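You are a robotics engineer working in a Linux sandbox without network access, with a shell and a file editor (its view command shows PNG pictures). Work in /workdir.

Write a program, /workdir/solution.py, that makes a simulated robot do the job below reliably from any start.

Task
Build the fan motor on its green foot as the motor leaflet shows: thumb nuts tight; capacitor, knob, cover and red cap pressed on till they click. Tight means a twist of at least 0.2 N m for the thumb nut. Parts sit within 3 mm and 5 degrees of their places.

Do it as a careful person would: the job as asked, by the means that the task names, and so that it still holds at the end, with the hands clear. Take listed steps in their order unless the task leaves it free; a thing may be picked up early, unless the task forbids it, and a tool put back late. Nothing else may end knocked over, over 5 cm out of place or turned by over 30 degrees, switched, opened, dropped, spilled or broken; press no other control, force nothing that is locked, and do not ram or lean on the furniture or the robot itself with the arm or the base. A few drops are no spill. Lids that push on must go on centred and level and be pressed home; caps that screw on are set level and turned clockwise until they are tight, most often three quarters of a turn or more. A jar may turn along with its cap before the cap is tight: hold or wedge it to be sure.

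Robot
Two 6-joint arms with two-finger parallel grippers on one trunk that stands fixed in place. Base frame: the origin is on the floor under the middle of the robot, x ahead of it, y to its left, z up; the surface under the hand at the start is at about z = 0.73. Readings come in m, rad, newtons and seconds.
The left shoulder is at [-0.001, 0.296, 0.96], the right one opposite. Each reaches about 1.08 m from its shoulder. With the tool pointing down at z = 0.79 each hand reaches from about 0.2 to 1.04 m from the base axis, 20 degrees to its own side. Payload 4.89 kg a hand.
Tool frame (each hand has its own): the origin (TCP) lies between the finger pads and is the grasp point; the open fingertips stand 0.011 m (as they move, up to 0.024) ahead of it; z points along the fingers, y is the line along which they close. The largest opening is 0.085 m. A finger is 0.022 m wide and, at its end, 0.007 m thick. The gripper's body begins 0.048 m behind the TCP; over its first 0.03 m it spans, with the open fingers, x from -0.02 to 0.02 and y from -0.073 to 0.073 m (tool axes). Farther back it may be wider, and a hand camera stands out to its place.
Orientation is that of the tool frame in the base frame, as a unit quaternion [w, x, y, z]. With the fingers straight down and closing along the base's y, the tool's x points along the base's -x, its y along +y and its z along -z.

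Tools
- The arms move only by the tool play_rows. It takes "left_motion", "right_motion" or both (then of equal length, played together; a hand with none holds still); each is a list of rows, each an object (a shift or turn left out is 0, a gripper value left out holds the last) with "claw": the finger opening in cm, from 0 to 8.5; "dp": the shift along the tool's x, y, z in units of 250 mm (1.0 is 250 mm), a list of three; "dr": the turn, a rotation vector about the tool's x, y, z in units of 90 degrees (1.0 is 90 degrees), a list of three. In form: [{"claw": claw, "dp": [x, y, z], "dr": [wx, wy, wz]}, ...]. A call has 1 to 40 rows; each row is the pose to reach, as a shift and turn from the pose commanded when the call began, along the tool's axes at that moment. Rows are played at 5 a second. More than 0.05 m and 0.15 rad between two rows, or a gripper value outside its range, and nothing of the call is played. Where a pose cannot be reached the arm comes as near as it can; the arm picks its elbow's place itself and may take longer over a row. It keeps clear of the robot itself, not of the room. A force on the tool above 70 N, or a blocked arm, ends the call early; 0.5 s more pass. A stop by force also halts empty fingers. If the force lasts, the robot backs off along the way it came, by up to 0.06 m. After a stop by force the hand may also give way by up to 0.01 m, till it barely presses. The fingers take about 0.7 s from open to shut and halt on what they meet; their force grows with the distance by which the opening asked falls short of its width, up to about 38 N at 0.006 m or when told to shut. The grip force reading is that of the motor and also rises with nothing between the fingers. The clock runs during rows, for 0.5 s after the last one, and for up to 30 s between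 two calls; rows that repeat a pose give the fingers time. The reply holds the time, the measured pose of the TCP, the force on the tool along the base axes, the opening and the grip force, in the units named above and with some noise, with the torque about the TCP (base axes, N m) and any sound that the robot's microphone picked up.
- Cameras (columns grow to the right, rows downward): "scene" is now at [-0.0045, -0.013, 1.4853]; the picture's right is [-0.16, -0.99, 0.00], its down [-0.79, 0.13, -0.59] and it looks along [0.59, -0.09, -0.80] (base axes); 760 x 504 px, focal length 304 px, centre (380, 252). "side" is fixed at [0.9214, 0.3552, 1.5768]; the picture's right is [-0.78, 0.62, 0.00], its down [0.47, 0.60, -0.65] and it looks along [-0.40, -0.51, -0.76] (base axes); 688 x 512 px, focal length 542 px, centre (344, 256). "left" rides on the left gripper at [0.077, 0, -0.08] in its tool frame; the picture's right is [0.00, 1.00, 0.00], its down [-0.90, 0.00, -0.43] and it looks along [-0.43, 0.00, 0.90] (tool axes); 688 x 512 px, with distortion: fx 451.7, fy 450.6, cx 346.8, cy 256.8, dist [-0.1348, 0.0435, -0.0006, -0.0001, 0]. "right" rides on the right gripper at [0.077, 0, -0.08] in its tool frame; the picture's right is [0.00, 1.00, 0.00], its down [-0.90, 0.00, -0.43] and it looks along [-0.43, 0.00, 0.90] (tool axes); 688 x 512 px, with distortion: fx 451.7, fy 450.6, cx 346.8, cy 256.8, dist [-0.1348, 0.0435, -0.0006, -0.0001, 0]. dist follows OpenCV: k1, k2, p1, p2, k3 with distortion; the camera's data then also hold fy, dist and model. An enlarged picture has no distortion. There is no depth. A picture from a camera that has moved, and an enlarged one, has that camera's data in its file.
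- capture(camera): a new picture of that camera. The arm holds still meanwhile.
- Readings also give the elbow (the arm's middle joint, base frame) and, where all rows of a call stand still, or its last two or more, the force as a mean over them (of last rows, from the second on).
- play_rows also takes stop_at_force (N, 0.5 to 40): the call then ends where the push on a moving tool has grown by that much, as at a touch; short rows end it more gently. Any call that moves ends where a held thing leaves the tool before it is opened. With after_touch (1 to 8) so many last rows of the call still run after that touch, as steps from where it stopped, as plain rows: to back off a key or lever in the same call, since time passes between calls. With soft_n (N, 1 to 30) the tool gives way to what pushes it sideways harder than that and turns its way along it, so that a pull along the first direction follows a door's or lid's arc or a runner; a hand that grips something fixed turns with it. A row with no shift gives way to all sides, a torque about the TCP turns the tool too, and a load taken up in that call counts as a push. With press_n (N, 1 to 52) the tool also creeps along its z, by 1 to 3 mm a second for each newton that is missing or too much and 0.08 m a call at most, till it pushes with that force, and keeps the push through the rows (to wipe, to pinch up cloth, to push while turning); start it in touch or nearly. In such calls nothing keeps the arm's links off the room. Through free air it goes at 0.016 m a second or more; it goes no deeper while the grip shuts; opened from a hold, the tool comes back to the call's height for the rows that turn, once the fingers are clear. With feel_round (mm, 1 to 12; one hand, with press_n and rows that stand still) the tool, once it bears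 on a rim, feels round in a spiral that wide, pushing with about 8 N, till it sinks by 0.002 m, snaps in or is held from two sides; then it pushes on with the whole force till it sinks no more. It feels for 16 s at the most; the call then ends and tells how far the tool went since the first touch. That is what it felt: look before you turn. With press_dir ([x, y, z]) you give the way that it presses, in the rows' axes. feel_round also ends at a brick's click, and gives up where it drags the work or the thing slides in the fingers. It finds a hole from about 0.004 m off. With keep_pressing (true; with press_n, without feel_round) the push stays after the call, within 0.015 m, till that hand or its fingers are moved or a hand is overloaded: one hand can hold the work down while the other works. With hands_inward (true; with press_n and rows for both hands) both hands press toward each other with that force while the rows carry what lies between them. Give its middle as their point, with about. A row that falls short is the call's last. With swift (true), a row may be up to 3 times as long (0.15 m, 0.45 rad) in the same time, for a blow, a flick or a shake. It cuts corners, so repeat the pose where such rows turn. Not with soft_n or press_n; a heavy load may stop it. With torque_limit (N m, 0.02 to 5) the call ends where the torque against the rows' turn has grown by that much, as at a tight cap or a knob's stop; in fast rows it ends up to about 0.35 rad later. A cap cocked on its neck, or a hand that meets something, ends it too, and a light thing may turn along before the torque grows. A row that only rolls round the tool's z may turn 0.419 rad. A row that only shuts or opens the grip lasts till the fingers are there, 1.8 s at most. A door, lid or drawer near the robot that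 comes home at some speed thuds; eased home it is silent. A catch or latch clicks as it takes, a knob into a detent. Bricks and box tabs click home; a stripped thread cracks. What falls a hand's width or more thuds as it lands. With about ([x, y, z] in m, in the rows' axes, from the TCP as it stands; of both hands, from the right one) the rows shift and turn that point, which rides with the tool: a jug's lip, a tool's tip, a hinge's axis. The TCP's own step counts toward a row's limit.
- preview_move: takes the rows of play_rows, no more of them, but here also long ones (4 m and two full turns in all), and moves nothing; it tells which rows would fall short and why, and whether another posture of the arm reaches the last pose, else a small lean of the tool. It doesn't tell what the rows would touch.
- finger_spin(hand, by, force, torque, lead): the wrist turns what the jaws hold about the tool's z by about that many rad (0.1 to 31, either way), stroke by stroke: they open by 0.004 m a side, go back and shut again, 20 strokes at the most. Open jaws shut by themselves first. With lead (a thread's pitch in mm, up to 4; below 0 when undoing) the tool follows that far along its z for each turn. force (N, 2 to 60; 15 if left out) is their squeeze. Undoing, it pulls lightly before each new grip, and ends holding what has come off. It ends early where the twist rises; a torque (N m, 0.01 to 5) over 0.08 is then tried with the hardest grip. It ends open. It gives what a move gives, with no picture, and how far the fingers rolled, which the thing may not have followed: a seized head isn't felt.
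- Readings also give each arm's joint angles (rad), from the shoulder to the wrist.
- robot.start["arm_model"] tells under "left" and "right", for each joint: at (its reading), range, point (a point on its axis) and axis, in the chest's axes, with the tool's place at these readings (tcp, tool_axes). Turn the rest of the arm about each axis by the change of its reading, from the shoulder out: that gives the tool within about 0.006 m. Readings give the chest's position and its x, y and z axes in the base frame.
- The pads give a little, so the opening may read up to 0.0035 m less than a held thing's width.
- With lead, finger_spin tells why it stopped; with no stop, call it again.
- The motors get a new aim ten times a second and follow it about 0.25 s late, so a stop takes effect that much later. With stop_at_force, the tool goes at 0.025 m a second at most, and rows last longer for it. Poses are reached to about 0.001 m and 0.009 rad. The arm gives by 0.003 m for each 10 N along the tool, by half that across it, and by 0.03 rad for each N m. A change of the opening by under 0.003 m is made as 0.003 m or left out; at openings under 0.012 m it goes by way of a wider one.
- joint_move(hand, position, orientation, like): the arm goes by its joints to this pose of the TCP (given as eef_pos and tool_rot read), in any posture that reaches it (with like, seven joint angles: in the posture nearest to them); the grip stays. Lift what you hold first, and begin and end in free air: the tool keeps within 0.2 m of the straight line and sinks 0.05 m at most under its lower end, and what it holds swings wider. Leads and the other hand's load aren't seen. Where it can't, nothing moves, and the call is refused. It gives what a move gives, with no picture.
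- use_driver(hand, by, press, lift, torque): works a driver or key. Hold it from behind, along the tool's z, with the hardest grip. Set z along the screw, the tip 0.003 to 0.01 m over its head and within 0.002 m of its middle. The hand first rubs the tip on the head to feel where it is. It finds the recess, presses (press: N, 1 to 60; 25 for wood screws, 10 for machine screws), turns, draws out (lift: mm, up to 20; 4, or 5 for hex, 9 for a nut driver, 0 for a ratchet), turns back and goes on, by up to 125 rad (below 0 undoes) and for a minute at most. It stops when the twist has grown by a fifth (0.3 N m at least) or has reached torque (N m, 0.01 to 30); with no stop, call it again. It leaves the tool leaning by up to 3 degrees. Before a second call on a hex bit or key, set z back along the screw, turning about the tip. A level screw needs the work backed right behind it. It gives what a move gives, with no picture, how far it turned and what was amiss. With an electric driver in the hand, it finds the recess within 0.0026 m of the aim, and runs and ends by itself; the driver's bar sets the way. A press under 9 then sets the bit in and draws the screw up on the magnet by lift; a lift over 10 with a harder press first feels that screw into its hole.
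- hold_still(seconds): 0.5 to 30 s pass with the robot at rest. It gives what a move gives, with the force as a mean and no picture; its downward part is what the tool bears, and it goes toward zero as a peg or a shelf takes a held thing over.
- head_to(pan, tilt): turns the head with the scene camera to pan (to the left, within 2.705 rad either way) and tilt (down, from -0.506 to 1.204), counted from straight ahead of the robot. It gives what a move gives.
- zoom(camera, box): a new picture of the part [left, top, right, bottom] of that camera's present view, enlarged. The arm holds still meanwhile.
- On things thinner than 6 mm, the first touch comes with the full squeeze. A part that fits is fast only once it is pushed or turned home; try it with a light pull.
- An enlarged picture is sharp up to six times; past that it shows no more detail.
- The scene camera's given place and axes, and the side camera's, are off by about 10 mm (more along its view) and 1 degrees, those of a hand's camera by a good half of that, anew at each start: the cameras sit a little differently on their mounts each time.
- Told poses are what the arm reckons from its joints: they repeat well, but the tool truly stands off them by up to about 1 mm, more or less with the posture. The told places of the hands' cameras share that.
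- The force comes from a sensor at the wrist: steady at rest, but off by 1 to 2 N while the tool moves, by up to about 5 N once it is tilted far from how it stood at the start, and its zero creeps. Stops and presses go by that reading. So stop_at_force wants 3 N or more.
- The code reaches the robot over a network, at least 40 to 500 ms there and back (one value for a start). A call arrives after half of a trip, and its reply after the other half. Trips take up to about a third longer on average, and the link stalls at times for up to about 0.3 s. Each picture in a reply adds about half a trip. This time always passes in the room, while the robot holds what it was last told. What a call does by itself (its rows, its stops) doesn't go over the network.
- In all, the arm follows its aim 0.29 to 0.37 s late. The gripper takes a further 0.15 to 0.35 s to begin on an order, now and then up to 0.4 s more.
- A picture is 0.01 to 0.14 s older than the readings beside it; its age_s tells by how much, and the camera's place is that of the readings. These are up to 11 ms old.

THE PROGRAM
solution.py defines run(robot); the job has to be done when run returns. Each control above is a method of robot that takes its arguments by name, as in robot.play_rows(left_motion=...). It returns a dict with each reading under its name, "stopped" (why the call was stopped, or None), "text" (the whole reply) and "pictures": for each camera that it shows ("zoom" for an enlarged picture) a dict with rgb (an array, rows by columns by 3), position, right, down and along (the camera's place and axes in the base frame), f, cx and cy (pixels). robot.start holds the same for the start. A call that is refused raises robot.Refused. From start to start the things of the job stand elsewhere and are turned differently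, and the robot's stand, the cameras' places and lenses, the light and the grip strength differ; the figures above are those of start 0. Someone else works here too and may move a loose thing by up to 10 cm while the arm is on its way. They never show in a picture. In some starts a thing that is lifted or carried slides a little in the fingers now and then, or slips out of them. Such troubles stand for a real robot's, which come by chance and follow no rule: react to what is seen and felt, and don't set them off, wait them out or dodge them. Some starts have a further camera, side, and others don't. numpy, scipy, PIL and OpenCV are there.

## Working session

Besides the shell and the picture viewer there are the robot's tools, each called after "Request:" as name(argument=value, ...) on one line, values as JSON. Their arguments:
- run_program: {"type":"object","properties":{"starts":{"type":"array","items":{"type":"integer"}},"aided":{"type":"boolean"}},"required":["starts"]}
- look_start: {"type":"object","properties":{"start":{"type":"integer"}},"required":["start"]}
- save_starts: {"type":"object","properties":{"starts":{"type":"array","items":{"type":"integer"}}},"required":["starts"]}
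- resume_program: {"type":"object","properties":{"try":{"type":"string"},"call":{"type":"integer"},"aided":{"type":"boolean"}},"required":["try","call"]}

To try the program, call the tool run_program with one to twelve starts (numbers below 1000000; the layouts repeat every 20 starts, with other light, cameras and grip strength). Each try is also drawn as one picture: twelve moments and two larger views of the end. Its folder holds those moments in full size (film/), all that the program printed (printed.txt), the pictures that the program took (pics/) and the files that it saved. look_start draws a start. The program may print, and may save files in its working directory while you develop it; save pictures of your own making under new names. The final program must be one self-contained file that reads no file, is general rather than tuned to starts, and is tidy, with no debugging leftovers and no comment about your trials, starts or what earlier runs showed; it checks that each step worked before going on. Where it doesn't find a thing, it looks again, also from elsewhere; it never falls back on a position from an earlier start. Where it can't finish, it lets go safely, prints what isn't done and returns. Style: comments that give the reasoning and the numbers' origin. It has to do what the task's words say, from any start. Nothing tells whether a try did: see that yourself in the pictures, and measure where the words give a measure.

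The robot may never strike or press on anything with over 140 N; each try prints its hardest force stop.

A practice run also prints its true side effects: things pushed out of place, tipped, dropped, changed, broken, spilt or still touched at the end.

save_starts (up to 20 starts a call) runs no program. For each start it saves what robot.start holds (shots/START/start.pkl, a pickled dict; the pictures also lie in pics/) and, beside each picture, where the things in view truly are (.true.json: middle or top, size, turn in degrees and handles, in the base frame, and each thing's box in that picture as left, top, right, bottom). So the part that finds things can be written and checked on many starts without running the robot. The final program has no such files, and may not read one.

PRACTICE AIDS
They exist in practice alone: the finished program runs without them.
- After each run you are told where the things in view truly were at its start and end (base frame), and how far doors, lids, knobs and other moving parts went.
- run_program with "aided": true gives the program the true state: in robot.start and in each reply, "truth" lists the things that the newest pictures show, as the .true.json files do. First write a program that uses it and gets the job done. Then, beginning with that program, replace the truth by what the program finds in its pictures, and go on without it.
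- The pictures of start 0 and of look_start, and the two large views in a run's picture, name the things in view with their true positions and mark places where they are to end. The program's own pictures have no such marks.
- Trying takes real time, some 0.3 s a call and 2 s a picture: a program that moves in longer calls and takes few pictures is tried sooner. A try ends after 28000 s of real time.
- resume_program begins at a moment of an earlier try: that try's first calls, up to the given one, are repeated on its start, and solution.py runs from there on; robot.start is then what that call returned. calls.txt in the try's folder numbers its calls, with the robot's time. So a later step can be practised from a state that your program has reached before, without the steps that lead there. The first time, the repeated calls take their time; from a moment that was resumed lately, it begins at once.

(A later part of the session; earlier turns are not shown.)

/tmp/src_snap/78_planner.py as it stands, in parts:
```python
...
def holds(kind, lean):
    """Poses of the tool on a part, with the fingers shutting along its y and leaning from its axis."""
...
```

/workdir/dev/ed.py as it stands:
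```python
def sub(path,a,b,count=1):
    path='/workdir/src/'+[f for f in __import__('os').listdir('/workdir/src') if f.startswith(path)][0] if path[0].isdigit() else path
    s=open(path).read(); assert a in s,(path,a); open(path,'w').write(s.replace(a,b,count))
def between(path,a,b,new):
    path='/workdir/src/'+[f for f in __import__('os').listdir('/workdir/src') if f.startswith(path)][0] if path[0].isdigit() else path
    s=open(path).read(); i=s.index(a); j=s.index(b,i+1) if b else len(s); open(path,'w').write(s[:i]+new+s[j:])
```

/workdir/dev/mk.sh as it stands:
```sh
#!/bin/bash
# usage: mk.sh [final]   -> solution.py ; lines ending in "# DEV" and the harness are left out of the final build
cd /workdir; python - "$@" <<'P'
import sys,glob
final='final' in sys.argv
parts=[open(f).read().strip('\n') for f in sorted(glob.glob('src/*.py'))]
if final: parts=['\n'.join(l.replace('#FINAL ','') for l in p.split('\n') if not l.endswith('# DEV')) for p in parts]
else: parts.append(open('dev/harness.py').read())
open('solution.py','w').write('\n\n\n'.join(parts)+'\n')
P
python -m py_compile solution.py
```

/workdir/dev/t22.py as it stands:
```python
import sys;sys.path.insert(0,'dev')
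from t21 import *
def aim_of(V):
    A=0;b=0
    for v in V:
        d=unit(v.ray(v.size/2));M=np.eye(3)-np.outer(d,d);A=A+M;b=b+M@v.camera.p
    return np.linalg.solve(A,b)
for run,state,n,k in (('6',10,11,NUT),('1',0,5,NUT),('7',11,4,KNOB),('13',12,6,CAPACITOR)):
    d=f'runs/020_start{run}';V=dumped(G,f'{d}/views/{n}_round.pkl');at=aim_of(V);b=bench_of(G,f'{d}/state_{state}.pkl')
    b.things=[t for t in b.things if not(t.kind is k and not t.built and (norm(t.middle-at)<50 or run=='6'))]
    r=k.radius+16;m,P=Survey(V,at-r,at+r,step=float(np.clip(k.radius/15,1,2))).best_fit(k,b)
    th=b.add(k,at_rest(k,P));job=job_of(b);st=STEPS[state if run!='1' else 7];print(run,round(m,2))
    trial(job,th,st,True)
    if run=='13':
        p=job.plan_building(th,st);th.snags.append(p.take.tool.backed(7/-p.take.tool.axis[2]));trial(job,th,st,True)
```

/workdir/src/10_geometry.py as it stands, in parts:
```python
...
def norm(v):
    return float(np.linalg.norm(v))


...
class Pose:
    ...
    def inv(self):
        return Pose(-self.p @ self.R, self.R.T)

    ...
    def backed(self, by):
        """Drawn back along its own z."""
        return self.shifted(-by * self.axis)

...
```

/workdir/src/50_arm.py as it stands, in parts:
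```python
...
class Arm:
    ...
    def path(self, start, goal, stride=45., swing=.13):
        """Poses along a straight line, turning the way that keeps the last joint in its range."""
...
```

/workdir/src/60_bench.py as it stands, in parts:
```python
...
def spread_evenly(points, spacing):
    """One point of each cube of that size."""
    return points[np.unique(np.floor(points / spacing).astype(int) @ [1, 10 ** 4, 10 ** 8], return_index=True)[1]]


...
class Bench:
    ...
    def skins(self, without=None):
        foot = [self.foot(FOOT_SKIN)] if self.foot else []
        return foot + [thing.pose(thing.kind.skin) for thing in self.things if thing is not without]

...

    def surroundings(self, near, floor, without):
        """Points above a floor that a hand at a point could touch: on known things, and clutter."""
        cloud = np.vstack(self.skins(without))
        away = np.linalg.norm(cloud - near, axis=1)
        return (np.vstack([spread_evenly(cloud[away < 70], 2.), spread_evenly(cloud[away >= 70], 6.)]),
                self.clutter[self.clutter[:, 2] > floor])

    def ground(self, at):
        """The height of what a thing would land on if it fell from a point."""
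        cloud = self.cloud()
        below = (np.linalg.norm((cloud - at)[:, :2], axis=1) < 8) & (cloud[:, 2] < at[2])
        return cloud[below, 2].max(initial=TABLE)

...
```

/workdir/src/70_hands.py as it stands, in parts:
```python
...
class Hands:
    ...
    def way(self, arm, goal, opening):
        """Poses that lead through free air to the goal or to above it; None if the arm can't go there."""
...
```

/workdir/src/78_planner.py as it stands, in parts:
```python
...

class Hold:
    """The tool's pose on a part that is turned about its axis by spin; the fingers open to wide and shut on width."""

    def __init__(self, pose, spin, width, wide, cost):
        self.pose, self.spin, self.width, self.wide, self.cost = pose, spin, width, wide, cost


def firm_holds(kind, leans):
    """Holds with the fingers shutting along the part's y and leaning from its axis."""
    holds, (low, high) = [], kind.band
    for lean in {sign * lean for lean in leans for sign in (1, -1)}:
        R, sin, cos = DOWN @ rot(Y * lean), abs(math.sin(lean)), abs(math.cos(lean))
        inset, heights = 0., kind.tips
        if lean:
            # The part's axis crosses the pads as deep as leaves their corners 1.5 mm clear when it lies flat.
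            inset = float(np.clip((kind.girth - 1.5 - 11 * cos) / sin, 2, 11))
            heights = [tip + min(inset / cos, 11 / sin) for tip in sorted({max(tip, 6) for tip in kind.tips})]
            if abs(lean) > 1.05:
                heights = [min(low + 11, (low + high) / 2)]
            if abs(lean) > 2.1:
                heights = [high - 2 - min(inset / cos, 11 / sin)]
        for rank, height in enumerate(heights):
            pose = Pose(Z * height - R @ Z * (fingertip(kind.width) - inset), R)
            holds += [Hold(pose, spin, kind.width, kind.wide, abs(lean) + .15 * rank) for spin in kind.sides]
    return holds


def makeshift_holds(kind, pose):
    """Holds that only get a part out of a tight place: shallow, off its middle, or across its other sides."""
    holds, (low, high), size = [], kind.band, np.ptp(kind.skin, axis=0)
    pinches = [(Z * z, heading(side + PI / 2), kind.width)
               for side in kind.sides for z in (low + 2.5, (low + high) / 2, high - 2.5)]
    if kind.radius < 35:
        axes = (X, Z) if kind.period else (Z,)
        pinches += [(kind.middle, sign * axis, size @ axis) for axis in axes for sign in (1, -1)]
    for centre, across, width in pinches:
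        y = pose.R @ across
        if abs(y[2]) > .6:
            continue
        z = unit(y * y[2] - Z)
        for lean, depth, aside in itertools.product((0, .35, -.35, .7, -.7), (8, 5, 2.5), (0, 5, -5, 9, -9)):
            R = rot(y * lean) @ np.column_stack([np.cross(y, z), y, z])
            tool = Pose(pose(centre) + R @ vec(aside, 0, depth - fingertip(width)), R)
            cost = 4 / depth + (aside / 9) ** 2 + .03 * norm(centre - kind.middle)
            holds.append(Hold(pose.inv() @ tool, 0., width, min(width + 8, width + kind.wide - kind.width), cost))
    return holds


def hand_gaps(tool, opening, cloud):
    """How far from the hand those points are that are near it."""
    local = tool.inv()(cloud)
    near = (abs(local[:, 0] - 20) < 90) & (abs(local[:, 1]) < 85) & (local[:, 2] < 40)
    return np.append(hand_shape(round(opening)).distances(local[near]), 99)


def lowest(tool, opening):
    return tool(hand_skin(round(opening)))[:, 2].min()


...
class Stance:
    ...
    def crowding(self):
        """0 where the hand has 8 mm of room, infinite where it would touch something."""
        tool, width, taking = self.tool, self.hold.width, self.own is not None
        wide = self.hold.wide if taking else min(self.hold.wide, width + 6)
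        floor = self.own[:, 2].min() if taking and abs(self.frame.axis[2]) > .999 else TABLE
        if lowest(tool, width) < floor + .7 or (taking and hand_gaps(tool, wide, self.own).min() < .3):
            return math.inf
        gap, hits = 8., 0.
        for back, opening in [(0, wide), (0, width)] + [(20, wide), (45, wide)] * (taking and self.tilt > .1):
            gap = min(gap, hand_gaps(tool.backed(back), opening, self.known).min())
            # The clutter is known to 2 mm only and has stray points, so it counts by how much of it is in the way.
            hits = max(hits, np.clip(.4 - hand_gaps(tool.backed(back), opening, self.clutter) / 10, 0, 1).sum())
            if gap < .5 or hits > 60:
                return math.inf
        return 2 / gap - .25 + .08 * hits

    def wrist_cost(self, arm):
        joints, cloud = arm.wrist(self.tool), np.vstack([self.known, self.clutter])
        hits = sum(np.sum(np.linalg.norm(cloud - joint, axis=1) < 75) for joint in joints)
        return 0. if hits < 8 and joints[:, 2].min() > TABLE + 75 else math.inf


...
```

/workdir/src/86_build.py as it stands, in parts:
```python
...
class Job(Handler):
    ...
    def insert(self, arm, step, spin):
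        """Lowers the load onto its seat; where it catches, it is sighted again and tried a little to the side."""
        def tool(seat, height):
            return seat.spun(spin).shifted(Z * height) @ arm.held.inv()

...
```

```bash
cd /workdir; python - <<'E'
import sys;sys.path.insert(0,'dev')
from ed import *
between('78','class Hold:','def firm_holds','''class Hold:
    """The tool's pose on a part that is turned about its axis by spin.

    The fingers open to wide and shut on width. gap is the least room that the hand must have.
    """

    def __init__(self, pose, spin, width, wide, cost, gap=.5):
        self.pose, self.spin, self.width, self.wide, self.cost, self.gap = pose, spin, width, wide, cost, gap


''')
sub('78','''            holds.append(Hold(pose.inv() @ tool, 0., width, min(width + 8, width + kind.wide - kind.width), cost))
''','''            # The hand comes by feel, so it may graze a neighbour.
            holds.append(Hold(pose.inv() @ tool, 0., width, width + min(7, kind.wide - kind.width), cost, -.7))
''')
between('78','        if lowest(tool, width) < floor','    def wrist_cost','''        # The nearest points come first, and rule most stances out.
        if lowest(tool, width) < floor + .7 or hand_gaps(tool, wide, self.known[:700]).min() < self.hold.gap:
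            return math.inf
        if taking and hand_gaps(tool, wide, self.own).min() < .3:
            return math.inf
        spare, hits = 7.5, 0.
        for back, opening in [(0, wide), (0, width)] + [(20, wide), (45, wide)] * (taking and self.tilt > .1):
            spare = min(spare, hand_gaps(tool.backed(back), opening, self.known).min() - self.hold.gap)
            # The clutter is known to 2 mm only and has stray points, so it counts by how much of it is in the way.
            hits = max(hits, np.clip(.4 - hand_gaps(tool.backed(back), opening, self.clutter) / 10, 0, 1).sum())
            if spare < 0 or hits > 60:
                return math.inf
        return 2 / (spare + .5) - .25 + .08 * hits

''')
between('60','    def surroundings','    def ground','''    def surroundings(self, near, floor, without):
        """Points that a hand at a point could touch: on known things, nearest first, and clutter above a floor."""
        cloud = np.vstack(self.skins(without))
        close = np.linalg.norm(cloud - near, axis=1) < 70
        known = np.vstack([spread_evenly(cloud[close], 2.), spread_evenly(cloud[~close], 6.)])
        return known[np.argsort(np.linalg.norm(known - near, axis=1))], self.clutter[self.clutter[:, 2] > floor]

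''')
E
sed -i 's/r=k.radius+16/r=1.5*k.radius+9/' dev/t22.py; python dev/t22.py 2>&1 | head -3; echo '{"setbacks":5}' > dev/opt.json; dev/mk.sh
```

```text
6 1.16
   stage NO PLAN thumb nut [580.6  39.2 758.3] 13 0.4s
   free thumb nut [580.6  39.2 758.3] 13 left lean 52 w 24 cost 1.7 low 22.6 tilts 40 53 crowd 1.62 0.00 12.9s
```

```bash
cd /workdir && cat dev/opt.json && cat dev/mk.sh && wc -l src/* solution.py && ls runs | tail -5
```

```text
{"setbacks":5}
#!/bin/bash
# usage: mk.sh [final]   -> solution.py ; lines ending in "# DEV" and the harness are left out of the final build
cd /workdir; python - "$@" <<'P'
import sys,glob
final='final' in sys.argv
parts=[open(f).read().strip('\n') for f in sorted(glob.glob('src/*.py'))]
if final: parts=['\n'.join(l.replace('#FINAL ','') for l in p.split('\n') if not l.endswith('# DEV')) for p in parts]
else: parts.append(open('dev/harness.py').read())
open('solution.py','w').write('\n\n\n'.join(parts)+'\n')
P
python -m py_compile solution.py
   119 src/10_geometry.py
   170 src/20_shape.py
   206 src/30_parts.py
   188 src/40_vision.py
   211 src/50_arm.py
   299 src/55_relief.py
   192 src/60_bench.py
    93 src/70_hands.py
   147 src/74_finder.py
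   240 src/78_planner.py
   132 src/82_job.py
   273 src/86_build.py
  2365 solution.py
  4635 total
020_start2
020_start6
020_start7
020_start8
020_start9
```

Request:
run_program(starts=[1,6,7,8,9,13,4,5,10,11])

```text
start 1: the program ran to its end; ended at 1416 s after 905 calls; force stops 0; side effects: none; picture: runs/021_start1/film.png
truly, at the start (base frame, m): black end shield middle [0.254, 0.227, 0.742], turned -99.0 degrees; ball bearing middle [0.304, -0.234, 0.745], turned 108.0 degrees; wound stator middle [0.266, 0.073, 0.751], turned 49.0 degrees; rotor middle [0.269, 0.321, 0.792], turned 141.0 degrees; shaft sleeve middle [0.326, -0.151, 0.745], turned 101.0 degrees; ball bearing middle [0.283, -0.036, 0.735], turned 140.0 degrees; silver end shield middle [0.395, 0.23, 0.751], turned 102.0 degrees; dust collar middle [0.544, -0.037, 0.734], turned 50.0 degrees; fan wheel middle [0.579, 0.343, 0.74], turned -167.0 degrees; terminal block middle [0.539, -0.224, 0.744], turned -44.0 degrees; thumb nut middle [0.34, -0.08, 0.742], turned -1.0 degrees; thumb nut middle [0.521, -0.273, 0.747], turned -67.0 degrees; thumb nut middle [0.326, -0.291, 0.747], turned -122.0 degrees; thumb nut middle [0.551, 0.128, 0.737], turned -88.0 degrees; shaft cap middle [0.567, 0.085, 0.736], turned -66.0 degrees; capacitor middle [0.242, -0.307, 0.742], turned 157.0 degrees
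truly, at the end (base frame, m): black end shield middle [0.41, 0.09, 0.768], turned 180.0 degrees; ball bearing middle [0.41, 0.09, 0.819], turned 168.0 degrees; wound stator middle [0.41, 0.09, 0.789], turned 0.0 degrees; rotor middle [0.41, 0.09, 0.814], turned -129.0 degrees; shaft sleeve middle [0.41, 0.09, 0.809], turned 86.0 degrees; ball bearing middle [0.41, 0.09, 0.766], turned 173.0 degrees; silver end shield middle [0.411, 0.09, 0.819], turned 90.0 degrees; dust collar middle [0.41, 0.09, 0.844], turned 49.0 degrees; fan wheel middle [0.408, 0.093, 0.858], turned 126.0 degrees; terminal block middle [0.383, -0.008, 0.754], turned 90.0 degrees; thumb nut middle [0.377, 0.057, 0.837], turned -125.0 degrees; thumb nut middle [0.377, 0.123, 0.837], turned 10.0 degrees; thumb nut middle [0.443, 0.057, 0.837], turned -85.0 degrees; thumb nut middle [0.443, 0.123, 0.837], turned -155.0 degrees; shaft cap middle [0.41, 0.09, 0.875], turned -66.0 degrees; capacitor middle [0.438, 0.016, 0.772], turned -179.0 degrees
Setback: the bearing was not as it had been seen.
Setback: the thumb nut is not in the fingers.
The fan motor is built.

start 6: the program ran to its end; ended at 1807 s after 913 calls; force stops 0; side effects: none; picture: runs/021_start6/film.png
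truly, at the start (base frame, m): black end shield middle [0.43, 0.157, 0.742], turned 76.0 degrees; ball bearing middle [0.512, -0.257, 0.745], turned -150.0 degrees; wound stator middle [0.689, 0.119, 0.751], turned -92.0 degrees; rotor middle [0.44, 0.059, 0.792], turned -56.0 degrees; shaft sleeve middle [0.404, -0.127, 0.735], turned 163.0 degrees; ball bearing middle [0.532, -0.179, 0.745], turned 93.0 degrees; silver end shield middle [0.487, 0.288, 0.751], turned -145.0 degrees; dust collar middle [0.378, -0.081, 0.734], turned 76.0 degrees; fan wheel middle [0.673, 0.316, 0.74], turned -87.0 degrees; terminal block middle [0.798, -0.228, 0.738], turned -48.0 degrees; thumb nut middle [0.673, 0.013, 0.737], turned -50.0 degrees; thumb nut middle [0.534, -0.358, 0.737], turned 21.0 degrees; thumb nut middle [0.381, -0.172, 0.737], turned 176.0 degrees; thumb nut middle [0.78, -0.283, 0.737], turned 18.0 degrees; shaft cap middle [0.405, -0.33, 0.736], turned -105.0 degrees; capacitor middle [0.438, -0.055, 0.742], turned 47.0 degrees
truly, at the end (base frame, m): black end shield middle [0.56, 0.09, 0.768], turned 90.0 degrees; ball bearing middle [0.56, 0.09, 0.819], turned -120.0 degrees; wound stator middle [0.56, 0.09, 0.789], turned -90.0 degrees; rotor middle [0.56, 0.09, 0.814], turned -41.0 degrees; shaft sleeve middle [0.559, 0.09, 0.809], turned 149.0 degrees; ball bearing middle [0.56, 0.09, 0.766], turned 32.0 degrees; silver end shield middle [0.56, 0.09, 0.819], turned 180.0 degrees; dust collar middle [0.559, 0.09, 0.844], turned 76.0 degrees; fan wheel middle [0.559, 0.087, 0.858], turned -90.0 degrees; terminal block middle [0.533, -0.008, 0.754], turned 90.0 degrees; thumb nut middle [0.593, 0.123, 0.837], turned -108.0 degrees; thumb nut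 middle [0.593, 0.057, 0.837], turned -5.0 degrees; thumb nut middle [0.527, 0.057, 0.837], turned -152.0 degrees; thumb nut middle [0.527, 0.123, 0.837], turned -21.0 degrees; shaft cap middle [0.56, 0.09, 0.875], turned -44.0 degrees; capacitor middle [0.588, 0.016, 0.772], turned 134.0 degrees
Setback: the stator was not as it had been seen.
Setback: the silver end shield is not in the fingers.
The fan motor is built.

start 7: the program ran to its end; ended at 1584 s after 754 calls; force stops 0; side effects: none; picture: runs/021_start7/film.png
truly, at the start (base frame, m): black end shield middle [0.358, 0.045, 0.742], turned 52.0 degrees; ball bearing middle [0.345, -0.154, 0.735], turned -115.0 degrees; wound stator middle [0.346, 0.225, 0.751], turned -83.0 degrees; rotor middle [0.626, 0.057, 0.803], turned -97.0 degrees; shaft sleeve middle [0.699, -0.438, 0.735], turned 88.0 degrees; ball bearing middle [0.592, -0.188, 0.744], turned 107.0 degrees; silver end shield middle [0.459, 0.181, 0.751], turned 2.0 degrees; dust collar middle [0.47, -0.455, 0.734], turned 132.0 degrees; fan wheel middle [0.702, 0.173, 0.74], turned -86.0 degrees; terminal block middle [0.317, -0.077, 0.738], turned 18.0 degrees; thumb nut middle [0.331, -0.255, 0.737], turned 106.0 degrees; thumb nut middle [0.506, -0.335, 0.747], turned -98.0 degrees; thumb nut middle [0.413, -0.152, 0.737], turned 148.0 degrees; thumb nut middle [0.457, -0.353, 0.747], turned 74.0 degrees; shaft cap middle [0.664, -0.173, 0.736], turned 173.0 degrees; capacitor middle [0.653, -0.066, 0.742], turned -77.0 degrees
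truly, at the end (base frame, m): black end shield middle [0.524, -0.021, 0.765], turned -35.0 degrees; ball bearing middle [0.345, -0.154, 0.735], turned -115.0 degrees; wound stator middle [0.346, 0.225, 0.751], turned -83.0 degrees; rotor middle [0.626, 0.057, 0.803], turned -97.0 degrees; shaft sleeve middle [0.699, -0.438, 0.735], turned 88.0 degrees; ball bearing middle [0.592, -0.188, 0.744], turned 107.0 degrees; silver end shield middle [0.459, 0.181, 0.751], turned 2.0 degrees; dust collar middle [0.47, -0.455, 0.734], turned 132.0 degrees; fan wheel middle [0.702, 0.173, 0.74], turned -86.0 degrees; terminal block middle [0.317, -0.077, 0.738], turned 18.0 degrees; thumb nut middle [0.331, -0.255, 0.737], turned 106.0 degrees; thumb nut middle [0.506, -0.335, 0.747], turned -98.0 degrees; thumb nut middle [0.413, -0.152, 0.737], turned 148.0 degrees; thumb nut middle [0.457, -0.353, 0.747], turned 74.0 degrees; shaft cap middle [0.664, -0.173, 0.736], turned 173.0 degrees; capacitor middle [0.653, -0.066, 0.742], turned -77.0 degrees
Setback: the black end shield is not in the fingers.
Setback: no black end shield was found.
Setback: no black end shield was found.
Setback: no black end shield was found.
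Setback: no black end shield was found.
Stopped: the black end shield could not be built in. Not built in: black end shield, bearing, stator, rotor, sleeve, bearing, silver end shield, thumb nut, thumb nut, thumb nut, thumb nut, knob, capacitor, terminal block, cover, collar, fan, red cap.

start 8: the program ran to its end; ended at 548 s after 316 calls; force stops 0; side effects: none; picture: runs/021_start8/film.png
truly, at the start (base frame, m): black end shield middle [0.272, 0.133, 0.742], turned -80.0 degrees; ball bearing middle [0.228, -0.315, 0.735], turned -157.0 degrees; wound stator middle [0.264, 0.274, 0.751], turned -84.0 degrees; rotor middle [0.594, 0.152, 0.751], turned 24.0 degrees; shaft sleeve middle [0.195, 0.044, 0.735], turned -11.0 degrees; ball bearing middle [0.355, -0.152, 0.745], turned -105.0 degrees; silver end shield middle [0.379, 0.259, 0.751], turned -101.0 degrees; dust collar middle [0.648, -0.208, 0.734], turned -59.0 degrees; fan wheel middle [0.51, 0.312, 0.74], turned -90.0 degrees; terminal block middle [0.396, -0.361, 0.738], turned 134.0 degrees; thumb nut middle [0.238, -0.025, 0.737], turned 92.0 degrees; thumb nut middle [0.226, -0.138, 0.737], turned 30.0 degrees; thumb nut middle [0.268, 0.044, 0.737], turned 127.0 degrees; thumb nut middle [0.539, 0.001, 0.737], turned -111.0 degrees; shaft cap middle [0.457, -0.1, 0.746], turned -156.0 degrees; capacitor middle [0.543, -0.28, 0.748], turned -117.0 degrees
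truly, at the end (base frame, m): black end shield middle [0.411, 0.09, 0.768], turned 180.0 degrees; ball bearing middle [0.228, -0.315, 0.735], turned -157.0 degrees; wound stator middle [0.41, 0.09, 0.789], turned 180.0 degrees; rotor middle [0.41, 0.091, 0.814], turned 96.0 degrees; shaft sleeve middle [0.195, 0.044, 0.735], turned -11.0 degrees; ball bearing middle [0.41, 0.091, 0.766], turned -30.0 degrees; silver end shield middle [0.379, 0.259, 0.751], turned -101.0 degrees; dust collar middle [0.648, -0.208, 0.734], turned -59.0 degrees; fan wheel middle [0.51, 0.312, 0.74], turned -90.0 degrees; terminal block middle [0.396, -0.361, 0.738], turned 134.0 degrees; thumb nut middle [0.238, -0.025, 0.737], turned 92.0 degrees; thumb nut middle [0.226, -0.138, 0.737], turned 30.0 degrees; thumb nut middle [0.268, 0.044, 0.737], turned 127.0 degrees; thumb nut middle [0.539, 0.001, 0.737], turned -111.0 degrees; shaft cap middle [0.457, -0.1, 0.746], turned -156.0 degrees; capacitor middle [0.543, -0.28, 0.748], turned -117.0 degrees
Setback: the sleeve was not as it had been seen.
Setback: the sleeve was not as it had been seen.
Setback: the sleeve was not as it had been seen.
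Setback: the sleeve was not as it had been seen.
Setback: the sleeve was not as it had been seen.
Stopped: the sleeve could not be built in. Not built in: sleeve, bearing, silver end shield, thumb nut, thumb nut, thumb nut, thumb nut, knob, capacitor, terminal block, cover, collar, fan, red cap.

start 9: the program ran to its end; ended at 1151 s after 775 calls; force stops 0; side effects: none; picture: runs/021_start9/film.png
truly, at the start (base frame, m): black end shield middle [0.475, 0.082, 0.742], turned 149.0 degrees; ball bearing middle [0.775, -0.336, 0.735], turned -137.0 degrees; wound stator middle [0.449, 0.206, 0.751], turned -166.0 degrees; rotor middle [0.743, -0.14, 0.792], turned -26.0 degrees; shaft sleeve middle [0.416, -0.063, 0.735], turned 104.0 degrees; ball bearing middle [0.429, -0.274, 0.735], turned 156.0 degrees; silver end shield middle [0.563, 0.204, 0.751], turned -8.0 degrees; dust collar middle [0.493, -0.032, 0.734], turned -59.0 degrees; fan wheel middle [0.7, 0.235, 0.74], turned 88.0 degrees; terminal block middle [0.648, -0.381, 0.748], turned -121.0 degrees; thumb nut middle [0.445, -0.108, 0.737], turned -22.0 degrees; thumb nut middle [0.777, -0.418, 0.737], turned 76.0 degrees; thumb nut middle [0.621, -0.183, 0.741], turned 48.0 degrees; thumb nut middle [0.561, -0.202, 0.747], turned 110.0 degrees; shaft cap middle [0.421, -0.325, 0.736], turned -5.0 degrees; capacitor middle [0.452, -0.158, 0.742], turned -102.0 degrees
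truly, at the end (base frame, m): black end shield middle [0.61, -0.01, 0.768], turned 90.0 degrees; ball bearing middle [0.609, -0.01, 0.819], turned -122.0 degrees; wound stator middle [0.61, -0.01, 0.789], turned -180.0 degrees; rotor middle [0.609, -0.009, 0.814], turned -11.0 degrees; shaft sleeve middle [0.61, -0.009, 0.809], turned 90.0 degrees; ball bearing middle [0.609, -0.01, 0.766], turned -174.0 degrees; silver end shield middle [0.609, -0.01, 0.819], turned 0.0 degrees; dust collar middle [0.609, -0.009, 0.844], turned -58.0 degrees; fan wheel middle [0.612, -0.007, 0.858], turned 53.0 degrees; terminal block middle [0.584, -0.108, 0.754], turned -90.0 degrees; thumb nut middle [0.577, -0.043, 0.837], turned -72.0 degrees; thumb nut middle [0.643, -0.043, 0.837], turned 47.0 degrees; thumb nut middle [0.643, 0.023, 0.837], turned -26.0 degrees; thumb nut middle [0.577, 0.023, 0.837], turned 20.0 degrees; shaft cap middle [0.609, -0.009, 0.875], turned 26.0 degrees; capacitor middle [0.638, -0.084, 0.772], turned 135.0 degrees
The fan motor is built.

start 13: the program ran to its end; ended at 1341 s after 885 calls; force stops 0; side effects: none; picture: runs/021_start13/film.png
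truly, at the start (base frame, m): black end shield middle [0.498, 0.218, 0.742], turned 64.0 degrees; ball bearing middle [0.672, -0.207, 0.745], turned 65.0 degrees; wound stator middle [0.612, 0.235, 0.751], turned -91.0 degrees; rotor middle [0.869, 0.18, 0.767], turned 147.0 degrees; shaft sleeve middle [0.585, -0.208, 0.745], turned -168.0 degrees; ball bearing middle [0.918, -0.244, 0.735], turned 155.0 degrees; silver end shield middle [0.793, 0.03, 0.751], turned 104.0 degrees; dust collar middle [0.492, 0.06, 0.734], turned 10.0 degrees; fan wheel middle [0.755, 0.294, 0.74], turned -94.0 degrees; terminal block middle [0.476, -0.07, 0.738], turned -131.0 degrees; thumb nut middle [0.688, -0.283, 0.747], turned 16.0 degrees; thumb nut middle [0.779, -0.273, 0.747], turned -117.0 degrees; thumb nut middle [0.739, -0.168, 0.747], turned 144.0 degrees; thumb nut middle [0.549, 0.007, 0.737], turned -170.0 degrees; shaft cap middle [0.792, -0.06, 0.736], turned -50.0 degrees; capacitor middle [0.723, -0.338, 0.742], turned -120.0 degrees
truly, at the end (base frame, m): black end shield middle [0.661, 0.091, 0.768], turned 90.0 degrees; ball bearing middle [0.66, 0.091, 0.766], turned 125.0 degrees; wound stator middle [0.661, 0.09, 0.789], turned -90.0 degrees; rotor middle [0.661, 0.091, 0.814], turned 111.0 degrees; shaft sleeve middle [0.661, 0.091, 0.809], turned -109.0 degrees; silver end shield middle [0.661, 0.09, 0.819], turned 89.0 degrees; dust collar middle [0.66, 0.091, 0.844], turned 10.0 degrees; fan wheel middle [0.657, 0.09, 0.858], turned -162.0 degrees; terminal block middle [0.634, -0.008, 0.754], turned -90.0 degrees; thumb nut middle [0.627, 0.123, 0.837], turned -88.0 degrees; thumb nut middle [0.693, 0.057, 0.837], turned 170.0 degrees;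 thumb nut middle [0.627, 0.057, 0.837], turned 93.0 degrees; thumb nut middle [0.693, 0.123, 0.837], turned 162.0 degrees; shaft cap middle [0.661, 0.091, 0.875], turned -36.0 degrees; capacitor middle [0.688, 0.016, 0.772], turned 141.0 degrees; terminal cover middle [0.634, -0.008, 0.757], turned 90.0 degrees
Setback: the stator is not in the fingers.
Setback: the fingers met something on their way to the capacitor.
Setback: the fingers met something on their way to the capacitor.
The fan motor is built.

start 4: the program ran to its end; ended at 1477 s after 840 calls; force stops 0; side effects: none; picture: runs/021_start4/film.png
truly, at the start (base frame, m): black end shield middle [0.424, -0.055, 0.742], turned -12.0 degrees; ball bearing middle [0.449, -0.185, 0.735], turned 133.0 degrees; wound stator middle [0.411, 0.075, 0.751], turned 74.0 degrees; rotor middle [0.677, -0.045, 0.792], turned -2.0 degrees; shaft sleeve middle [0.393, -0.244, 0.735], turned 143.0 degrees; ball bearing middle [0.514, 0.036, 0.735], turned -79.0 degrees; silver end shield middle [0.525, 0.165, 0.751], turned -85.0 degrees; dust collar middle [0.387, -0.152, 0.734], turned -32.0 degrees; fan wheel middle [0.668, 0.175, 0.74], turned -88.0 degrees; terminal block middle [0.535, -0.453, 0.748], turned 80.0 degrees; thumb nut middle [0.641, -0.323, 0.747], turned 144.0 degrees; thumb nut middle [0.492, -0.267, 0.747], turned -71.0 degrees; thumb nut middle [0.37, -0.455, 0.737], turned -27.0 degrees; thumb nut middle [0.603, -0.266, 0.747], turned 162.0 degrees; shaft cap middle [0.793, -0.407, 0.736], turned -4.0 degrees; capacitor middle [0.706, -0.441, 0.742], turned 17.0 degrees
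truly, at the end (base frame, m): black end shield middle [0.561, -0.06, 0.768], turned 0.0 degrees; ball bearing middle [0.561, -0.06, 0.819], turned 148.0 degrees; wound stator middle [0.561, -0.06, 0.789], turned 0.0 degrees; rotor middle [0.561, -0.06, 0.814], turned 12.0 degrees; shaft sleeve middle [0.561, -0.06, 0.809], turned 144.0 degrees; ball bearing middle [0.561, -0.06, 0.766], turned -139.0 degrees; silver end shield middle [0.561, -0.059, 0.819], turned -90.0 degrees; dust collar middle [0.561, -0.06, 0.844], turned -17.0 degrees; fan wheel middle [0.561, -0.063, 0.858], turned -90.0 degrees; terminal block middle [0.534, -0.157, 0.754], turned -90.0 degrees; thumb nut middle [0.527, -0.027, 0.837], turned 106.0 degrees; thumb nut middle [0.527, -0.093, 0.837], turned -68.0 degrees; thumb nut middle [0.593, -0.093, 0.837], turned -35.0 degrees; thumb nut middle [0.593, -0.027, 0.837], turned 172.0 degrees; shaft cap middle [0.561, -0.06, 0.875], turned 42.0 degrees; capacitor middle [0.588, -0.134, 0.772], turned 88.0 degrees
Setback: the capacitor is not in the fingers.
Setback: the terminal block is not in the fingers.
The fan motor is built.

start 5: the program ran to its end; ended at 1092 s after 774 calls; force stops 0; side effects: none; picture: runs/021_start5/film.png
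truly, at the start (base frame, m): black end shield middle [0.439, 0.205, 0.742], turned -101.0 degrees; ball bearing middle [0.703, -0.02, 0.735], turned 113.0 degrees; wound stator middle [0.424, 0.33, 0.751], turned -82.0 degrees; rotor middle [0.559, 0.212, 0.792], turned -64.0 degrees; shaft sleeve middle [0.378, -0.299, 0.735], turned -5.0 degrees; ball bearing middle [0.836, -0.244, 0.735], turned -117.0 degrees; silver end shield middle [0.597, 0.332, 0.751], turned 29.0 degrees; dust collar middle [0.684, 0.056, 0.734], turned 38.0 degrees; fan wheel middle [0.749, 0.332, 0.74], turned 0.0 degrees; terminal block middle [0.762, -0.236, 0.738], turned 50.0 degrees; thumb nut middle [0.392, -0.22, 0.737], turned 163.0 degrees; thumb nut middle [0.424, 0.044, 0.737], turned 44.0 degrees; thumb nut middle [0.453, -0.286, 0.747], turned 78.0 degrees; thumb nut middle [0.368, -0.067, 0.737], turned -157.0 degrees; shaft cap middle [0.416, 0.123, 0.736], turned 160.0 degrees; capacitor middle [0.497, -0.133, 0.752], turned -63.0 degrees
truly, at the end (base frame, m): black end shield middle [0.561, 0.09, 0.768], turned 180.0 degrees; ball bearing middle [0.56, 0.09, 0.766], turned 114.0 degrees; wound stator middle [0.561, 0.09, 0.789], turned 180.0 degrees; rotor middle [0.56, 0.09, 0.814], turned -78.0 degrees; shaft sleeve middle [0.56, 0.09, 0.809], turned 40.0 degrees; ball bearing middle [0.56, 0.09, 0.819], turned -116.0 degrees; silver end shield middle [0.56, 0.09, 0.819], turned 0.0 degrees; dust collar middle [0.56, 0.09, 0.844], turned 49.0 degrees; fan wheel middle [0.563, 0.089, 0.858], turned -18.0 degrees; terminal block middle [0.533, -0.008, 0.754], turned 90.0 degrees; thumb nut middle [0.527, 0.123, 0.837], turned 112.0 degrees; thumb nut middle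 [0.593, 0.123, 0.837], turned 18.0 degrees; thumb nut middle [0.593, 0.057, 0.837], turned 72.0 degrees; thumb nut middle [0.527, 0.057, 0.837], turned -125.0 degrees; shaft cap middle [0.56, 0.09, 0.875], turned 175.0 degrees; capacitor middle [0.588, 0.016, 0.772], turned 129.0 degrees
Setback: the fingers met something on their way to the capacitor.
Setback: the left arm has no way to where it is needed.
The fan motor is built.

start 10: the program ran to its end; ended at 1378 s after 740 calls; force stops 0; side effects: none; picture: runs/021_start10/film.png
truly, at the start (base frame, m): black end shield middle [0.476, 0.187, 0.742], turned 33.0 degrees; ball bearing middle [0.734, 0.032, 0.735], turned -80.0 degrees; wound stator middle [0.453, 0.311, 0.751], turned -75.0 degrees; rotor middle [0.614, 0.197, 0.792], turned 104.0 degrees; shaft sleeve middle [0.79, -0.369, 0.735], turned 152.0 degrees; ball bearing middle [0.631, -0.314, 0.741], turned 175.0 degrees; silver end shield middle [0.587, 0.324, 0.751], turned -93.0 degrees; dust collar middle [0.492, 0.073, 0.734], turned -96.0 degrees; fan wheel middle [0.737, 0.324, 0.74], turned -87.0 degrees; terminal block middle [0.588, -0.391, 0.738], turned 54.0 degrees; thumb nut middle [0.41, -0.266, 0.737], turned -80.0 degrees; thumb nut middle [0.577, -0.222, 0.747], turned -159.0 degrees; thumb nut middle [0.694, -0.226, 0.747], turned 8.0 degrees; thumb nut middle [0.753, 0.123, 0.737], turned -134.0 degrees; shaft cap middle [0.443, -0.098, 0.736], turned 32.0 degrees; capacitor middle [0.454, -0.029, 0.742], turned -175.0 degrees
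truly, at the end (base frame, m): black end shield middle [0.609, 0.091, 0.768], turned 0.0 degrees; ball bearing middle [0.609, 0.091, 0.766], turned -93.0 degrees; wound stator middle [0.61, 0.091, 0.789], turned -90.0 degrees; rotor middle [0.609, 0.091, 0.814], turned 104.0 degrees; shaft sleeve middle [0.609, 0.092, 0.809], turned 168.0 degrees; ball bearing middle [0.609, 0.091, 0.819], turned -68.0 degrees; silver end shield middle [0.61, 0.091, 0.819], turned -90.0 degrees; dust collar middle [0.492, 0.073, 0.734], turned -96.0 degrees; fan wheel middle [0.737, 0.324, 0.74], turned -87.0 degrees; terminal block middle [0.588, -0.391, 0.738], turned 54.0 degrees; thumb nut middle [0.643, 0.057, 0.837], turned -70.0 degrees; thumb nut middle [0.577, 0.057, 0.837], turned -139.0 degrees; thumb nut middle [0.577, 0.123, 0.837], turned -27.0 degrees; thumb nut middle [0.643, 0.123, 0.837], turned -172.0 degrees; shaft cap middle [0.443, -0.098, 0.736], turned 32.0 degrees; capacitor middle [0.638, 0.016, 0.772], turned 137.0 degrees
Setback: the bearing is not in the fingers.
Setback: the right arm was stopped on its way.
Setback: the right arm was stopped on its way.
Setback: the right arm was stopped on its way.
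Setback: the right arm was stopped on its way.
Setback: the right arm was stopped on its way.
Stopped: the terminal block could not be built in. Not built in: terminal block, cover, collar, fan, red cap.

start 11: the program ran to its end; ended at 271 s after 162 calls; force stops 0; side effects: none; picture: runs/021_start11/film.png
truly, at the start (base frame, m): black end shield middle [0.392, 0.017, 0.742], turned -95.0 degrees; ball bearing middle [0.698, -0.046, 0.735], turned 95.0 degrees; wound stator middle [0.404, 0.157, 0.751], turned 164.0 degrees; rotor middle [0.777, 0.05, 0.751], turned 108.0 degrees; shaft sleeve middle [0.353, -0.309, 0.735], turned -68.0 degrees; ball bearing middle [0.383, -0.064, 0.735], turned -90.0 degrees; silver end shield middle [0.591, 0.161, 0.751], turned 3.0 degrees; dust collar middle [0.403, -0.266, 0.734], turned -23.0 degrees; fan wheel middle [0.722, 0.166, 0.74], turned 179.0 degrees; terminal block middle [0.499, -0.447, 0.748], turned -73.0 degrees; thumb nut middle [0.641, -0.27, 0.747], turned -101.0 degrees; thumb nut middle [0.66, -0.381, 0.747], turned -68.0 degrees; thumb nut middle [0.657, -0.165, 0.737], turned -95.0 degrees; thumb nut middle [0.608, -0.496, 0.737], turned -120.0 degrees; shaft cap middle [0.717, -0.145, 0.736], turned -29.0 degrees; capacitor middle [0.676, -0.476, 0.742], turned 67.0 degrees
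truly, at the end (base frame, m): black end shield middle [0.56, -0.06, 0.768], turned -90.0 degrees; ball bearing middle [0.56, -0.06, 0.766], turned 95.0 degrees; wound stator middle [0.56, -0.06, 0.789], turned 90.0 degrees; rotor middle [0.777, 0.05, 0.751], turned 108.0 degrees; shaft sleeve middle [0.353, -0.309, 0.735], turned -68.0 degrees; ball bearing middle [0.383, -0.064, 0.735], turned -90.0 degrees; silver end shield middle [0.591, 0.161, 0.751], turned 3.0 degrees; dust collar middle [0.403, -0.266, 0.734], turned -23.0 degrees; fan wheel middle [0.722, 0.166, 0.74], turned 179.0 degrees; terminal block middle [0.499, -0.447, 0.748], turned -73.0 degrees; thumb nut middle [0.641, -0.27, 0.747], turned -101.0 degrees; thumb nut middle [0.66, -0.381, 0.747], turned -68.0 degrees; thumb nut middle [0.657, -0.165, 0.737], turned -95.0 degrees; thumb nut middle [0.608, -0.496, 0.737], turned -120.0 degrees; shaft cap middle [0.717, -0.145, 0.736], turned -29.0 degrees; capacitor middle [0.676, -0.476, 0.742], turned 67.0 degrees
Setback: the left arm has no way to where it is needed.
Setback: the left arm has no way to where it is needed.
Setback: the left arm has no way to where it is needed.
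Setback: the left arm has no way to where it is needed.
Setback: the left arm has no way to where it is needed.
Stopped: the rotor could not be built in. Not built in: rotor, sleeve, bearing, silver end shield, thumb nut, thumb nut, thumb nut, thumb nut, knob, capacitor, terminal block, cover, collar, fan, red cap.
```

```bash
cd /workdir && cat dev/lg && for s in 7 8; do echo "=== $s"; dev/lg 021.$s "" 45 | cut -c1-200 | tail -45; done
```

```text
#!/bin/bash
# lg RUN.START [from-pattern [lines]] : the log without the calls;  LG=1 keeps the calls
a=${1%.*}; b=${1#*.}; f=$(printf "/workdir/runs/%03d_start%s/log.txt" $a $b)
if [ -z "$LG" ]; then c="grep -v ^#\|^.......[^ ]*zzz"; grep -v '^#\|^       ' $f; else cat $f; fi | awk -v p="$2" -v n="${3:-9999}" 'p==""||$0~p{s=1} s&&k++<n' | cut -c1-${W:-175}
=== 7
[514. -60. 730.] lean [-0.  0.] yaw 0.0
[514. -60. 730.] lean [-0.  0.] yaw 0.0
=== 8
[418.  48. 730.] lean [-0.  0.] yaw 0.0
[418.  48. 730.] lean [-0.  0.] yaw 0.0
```

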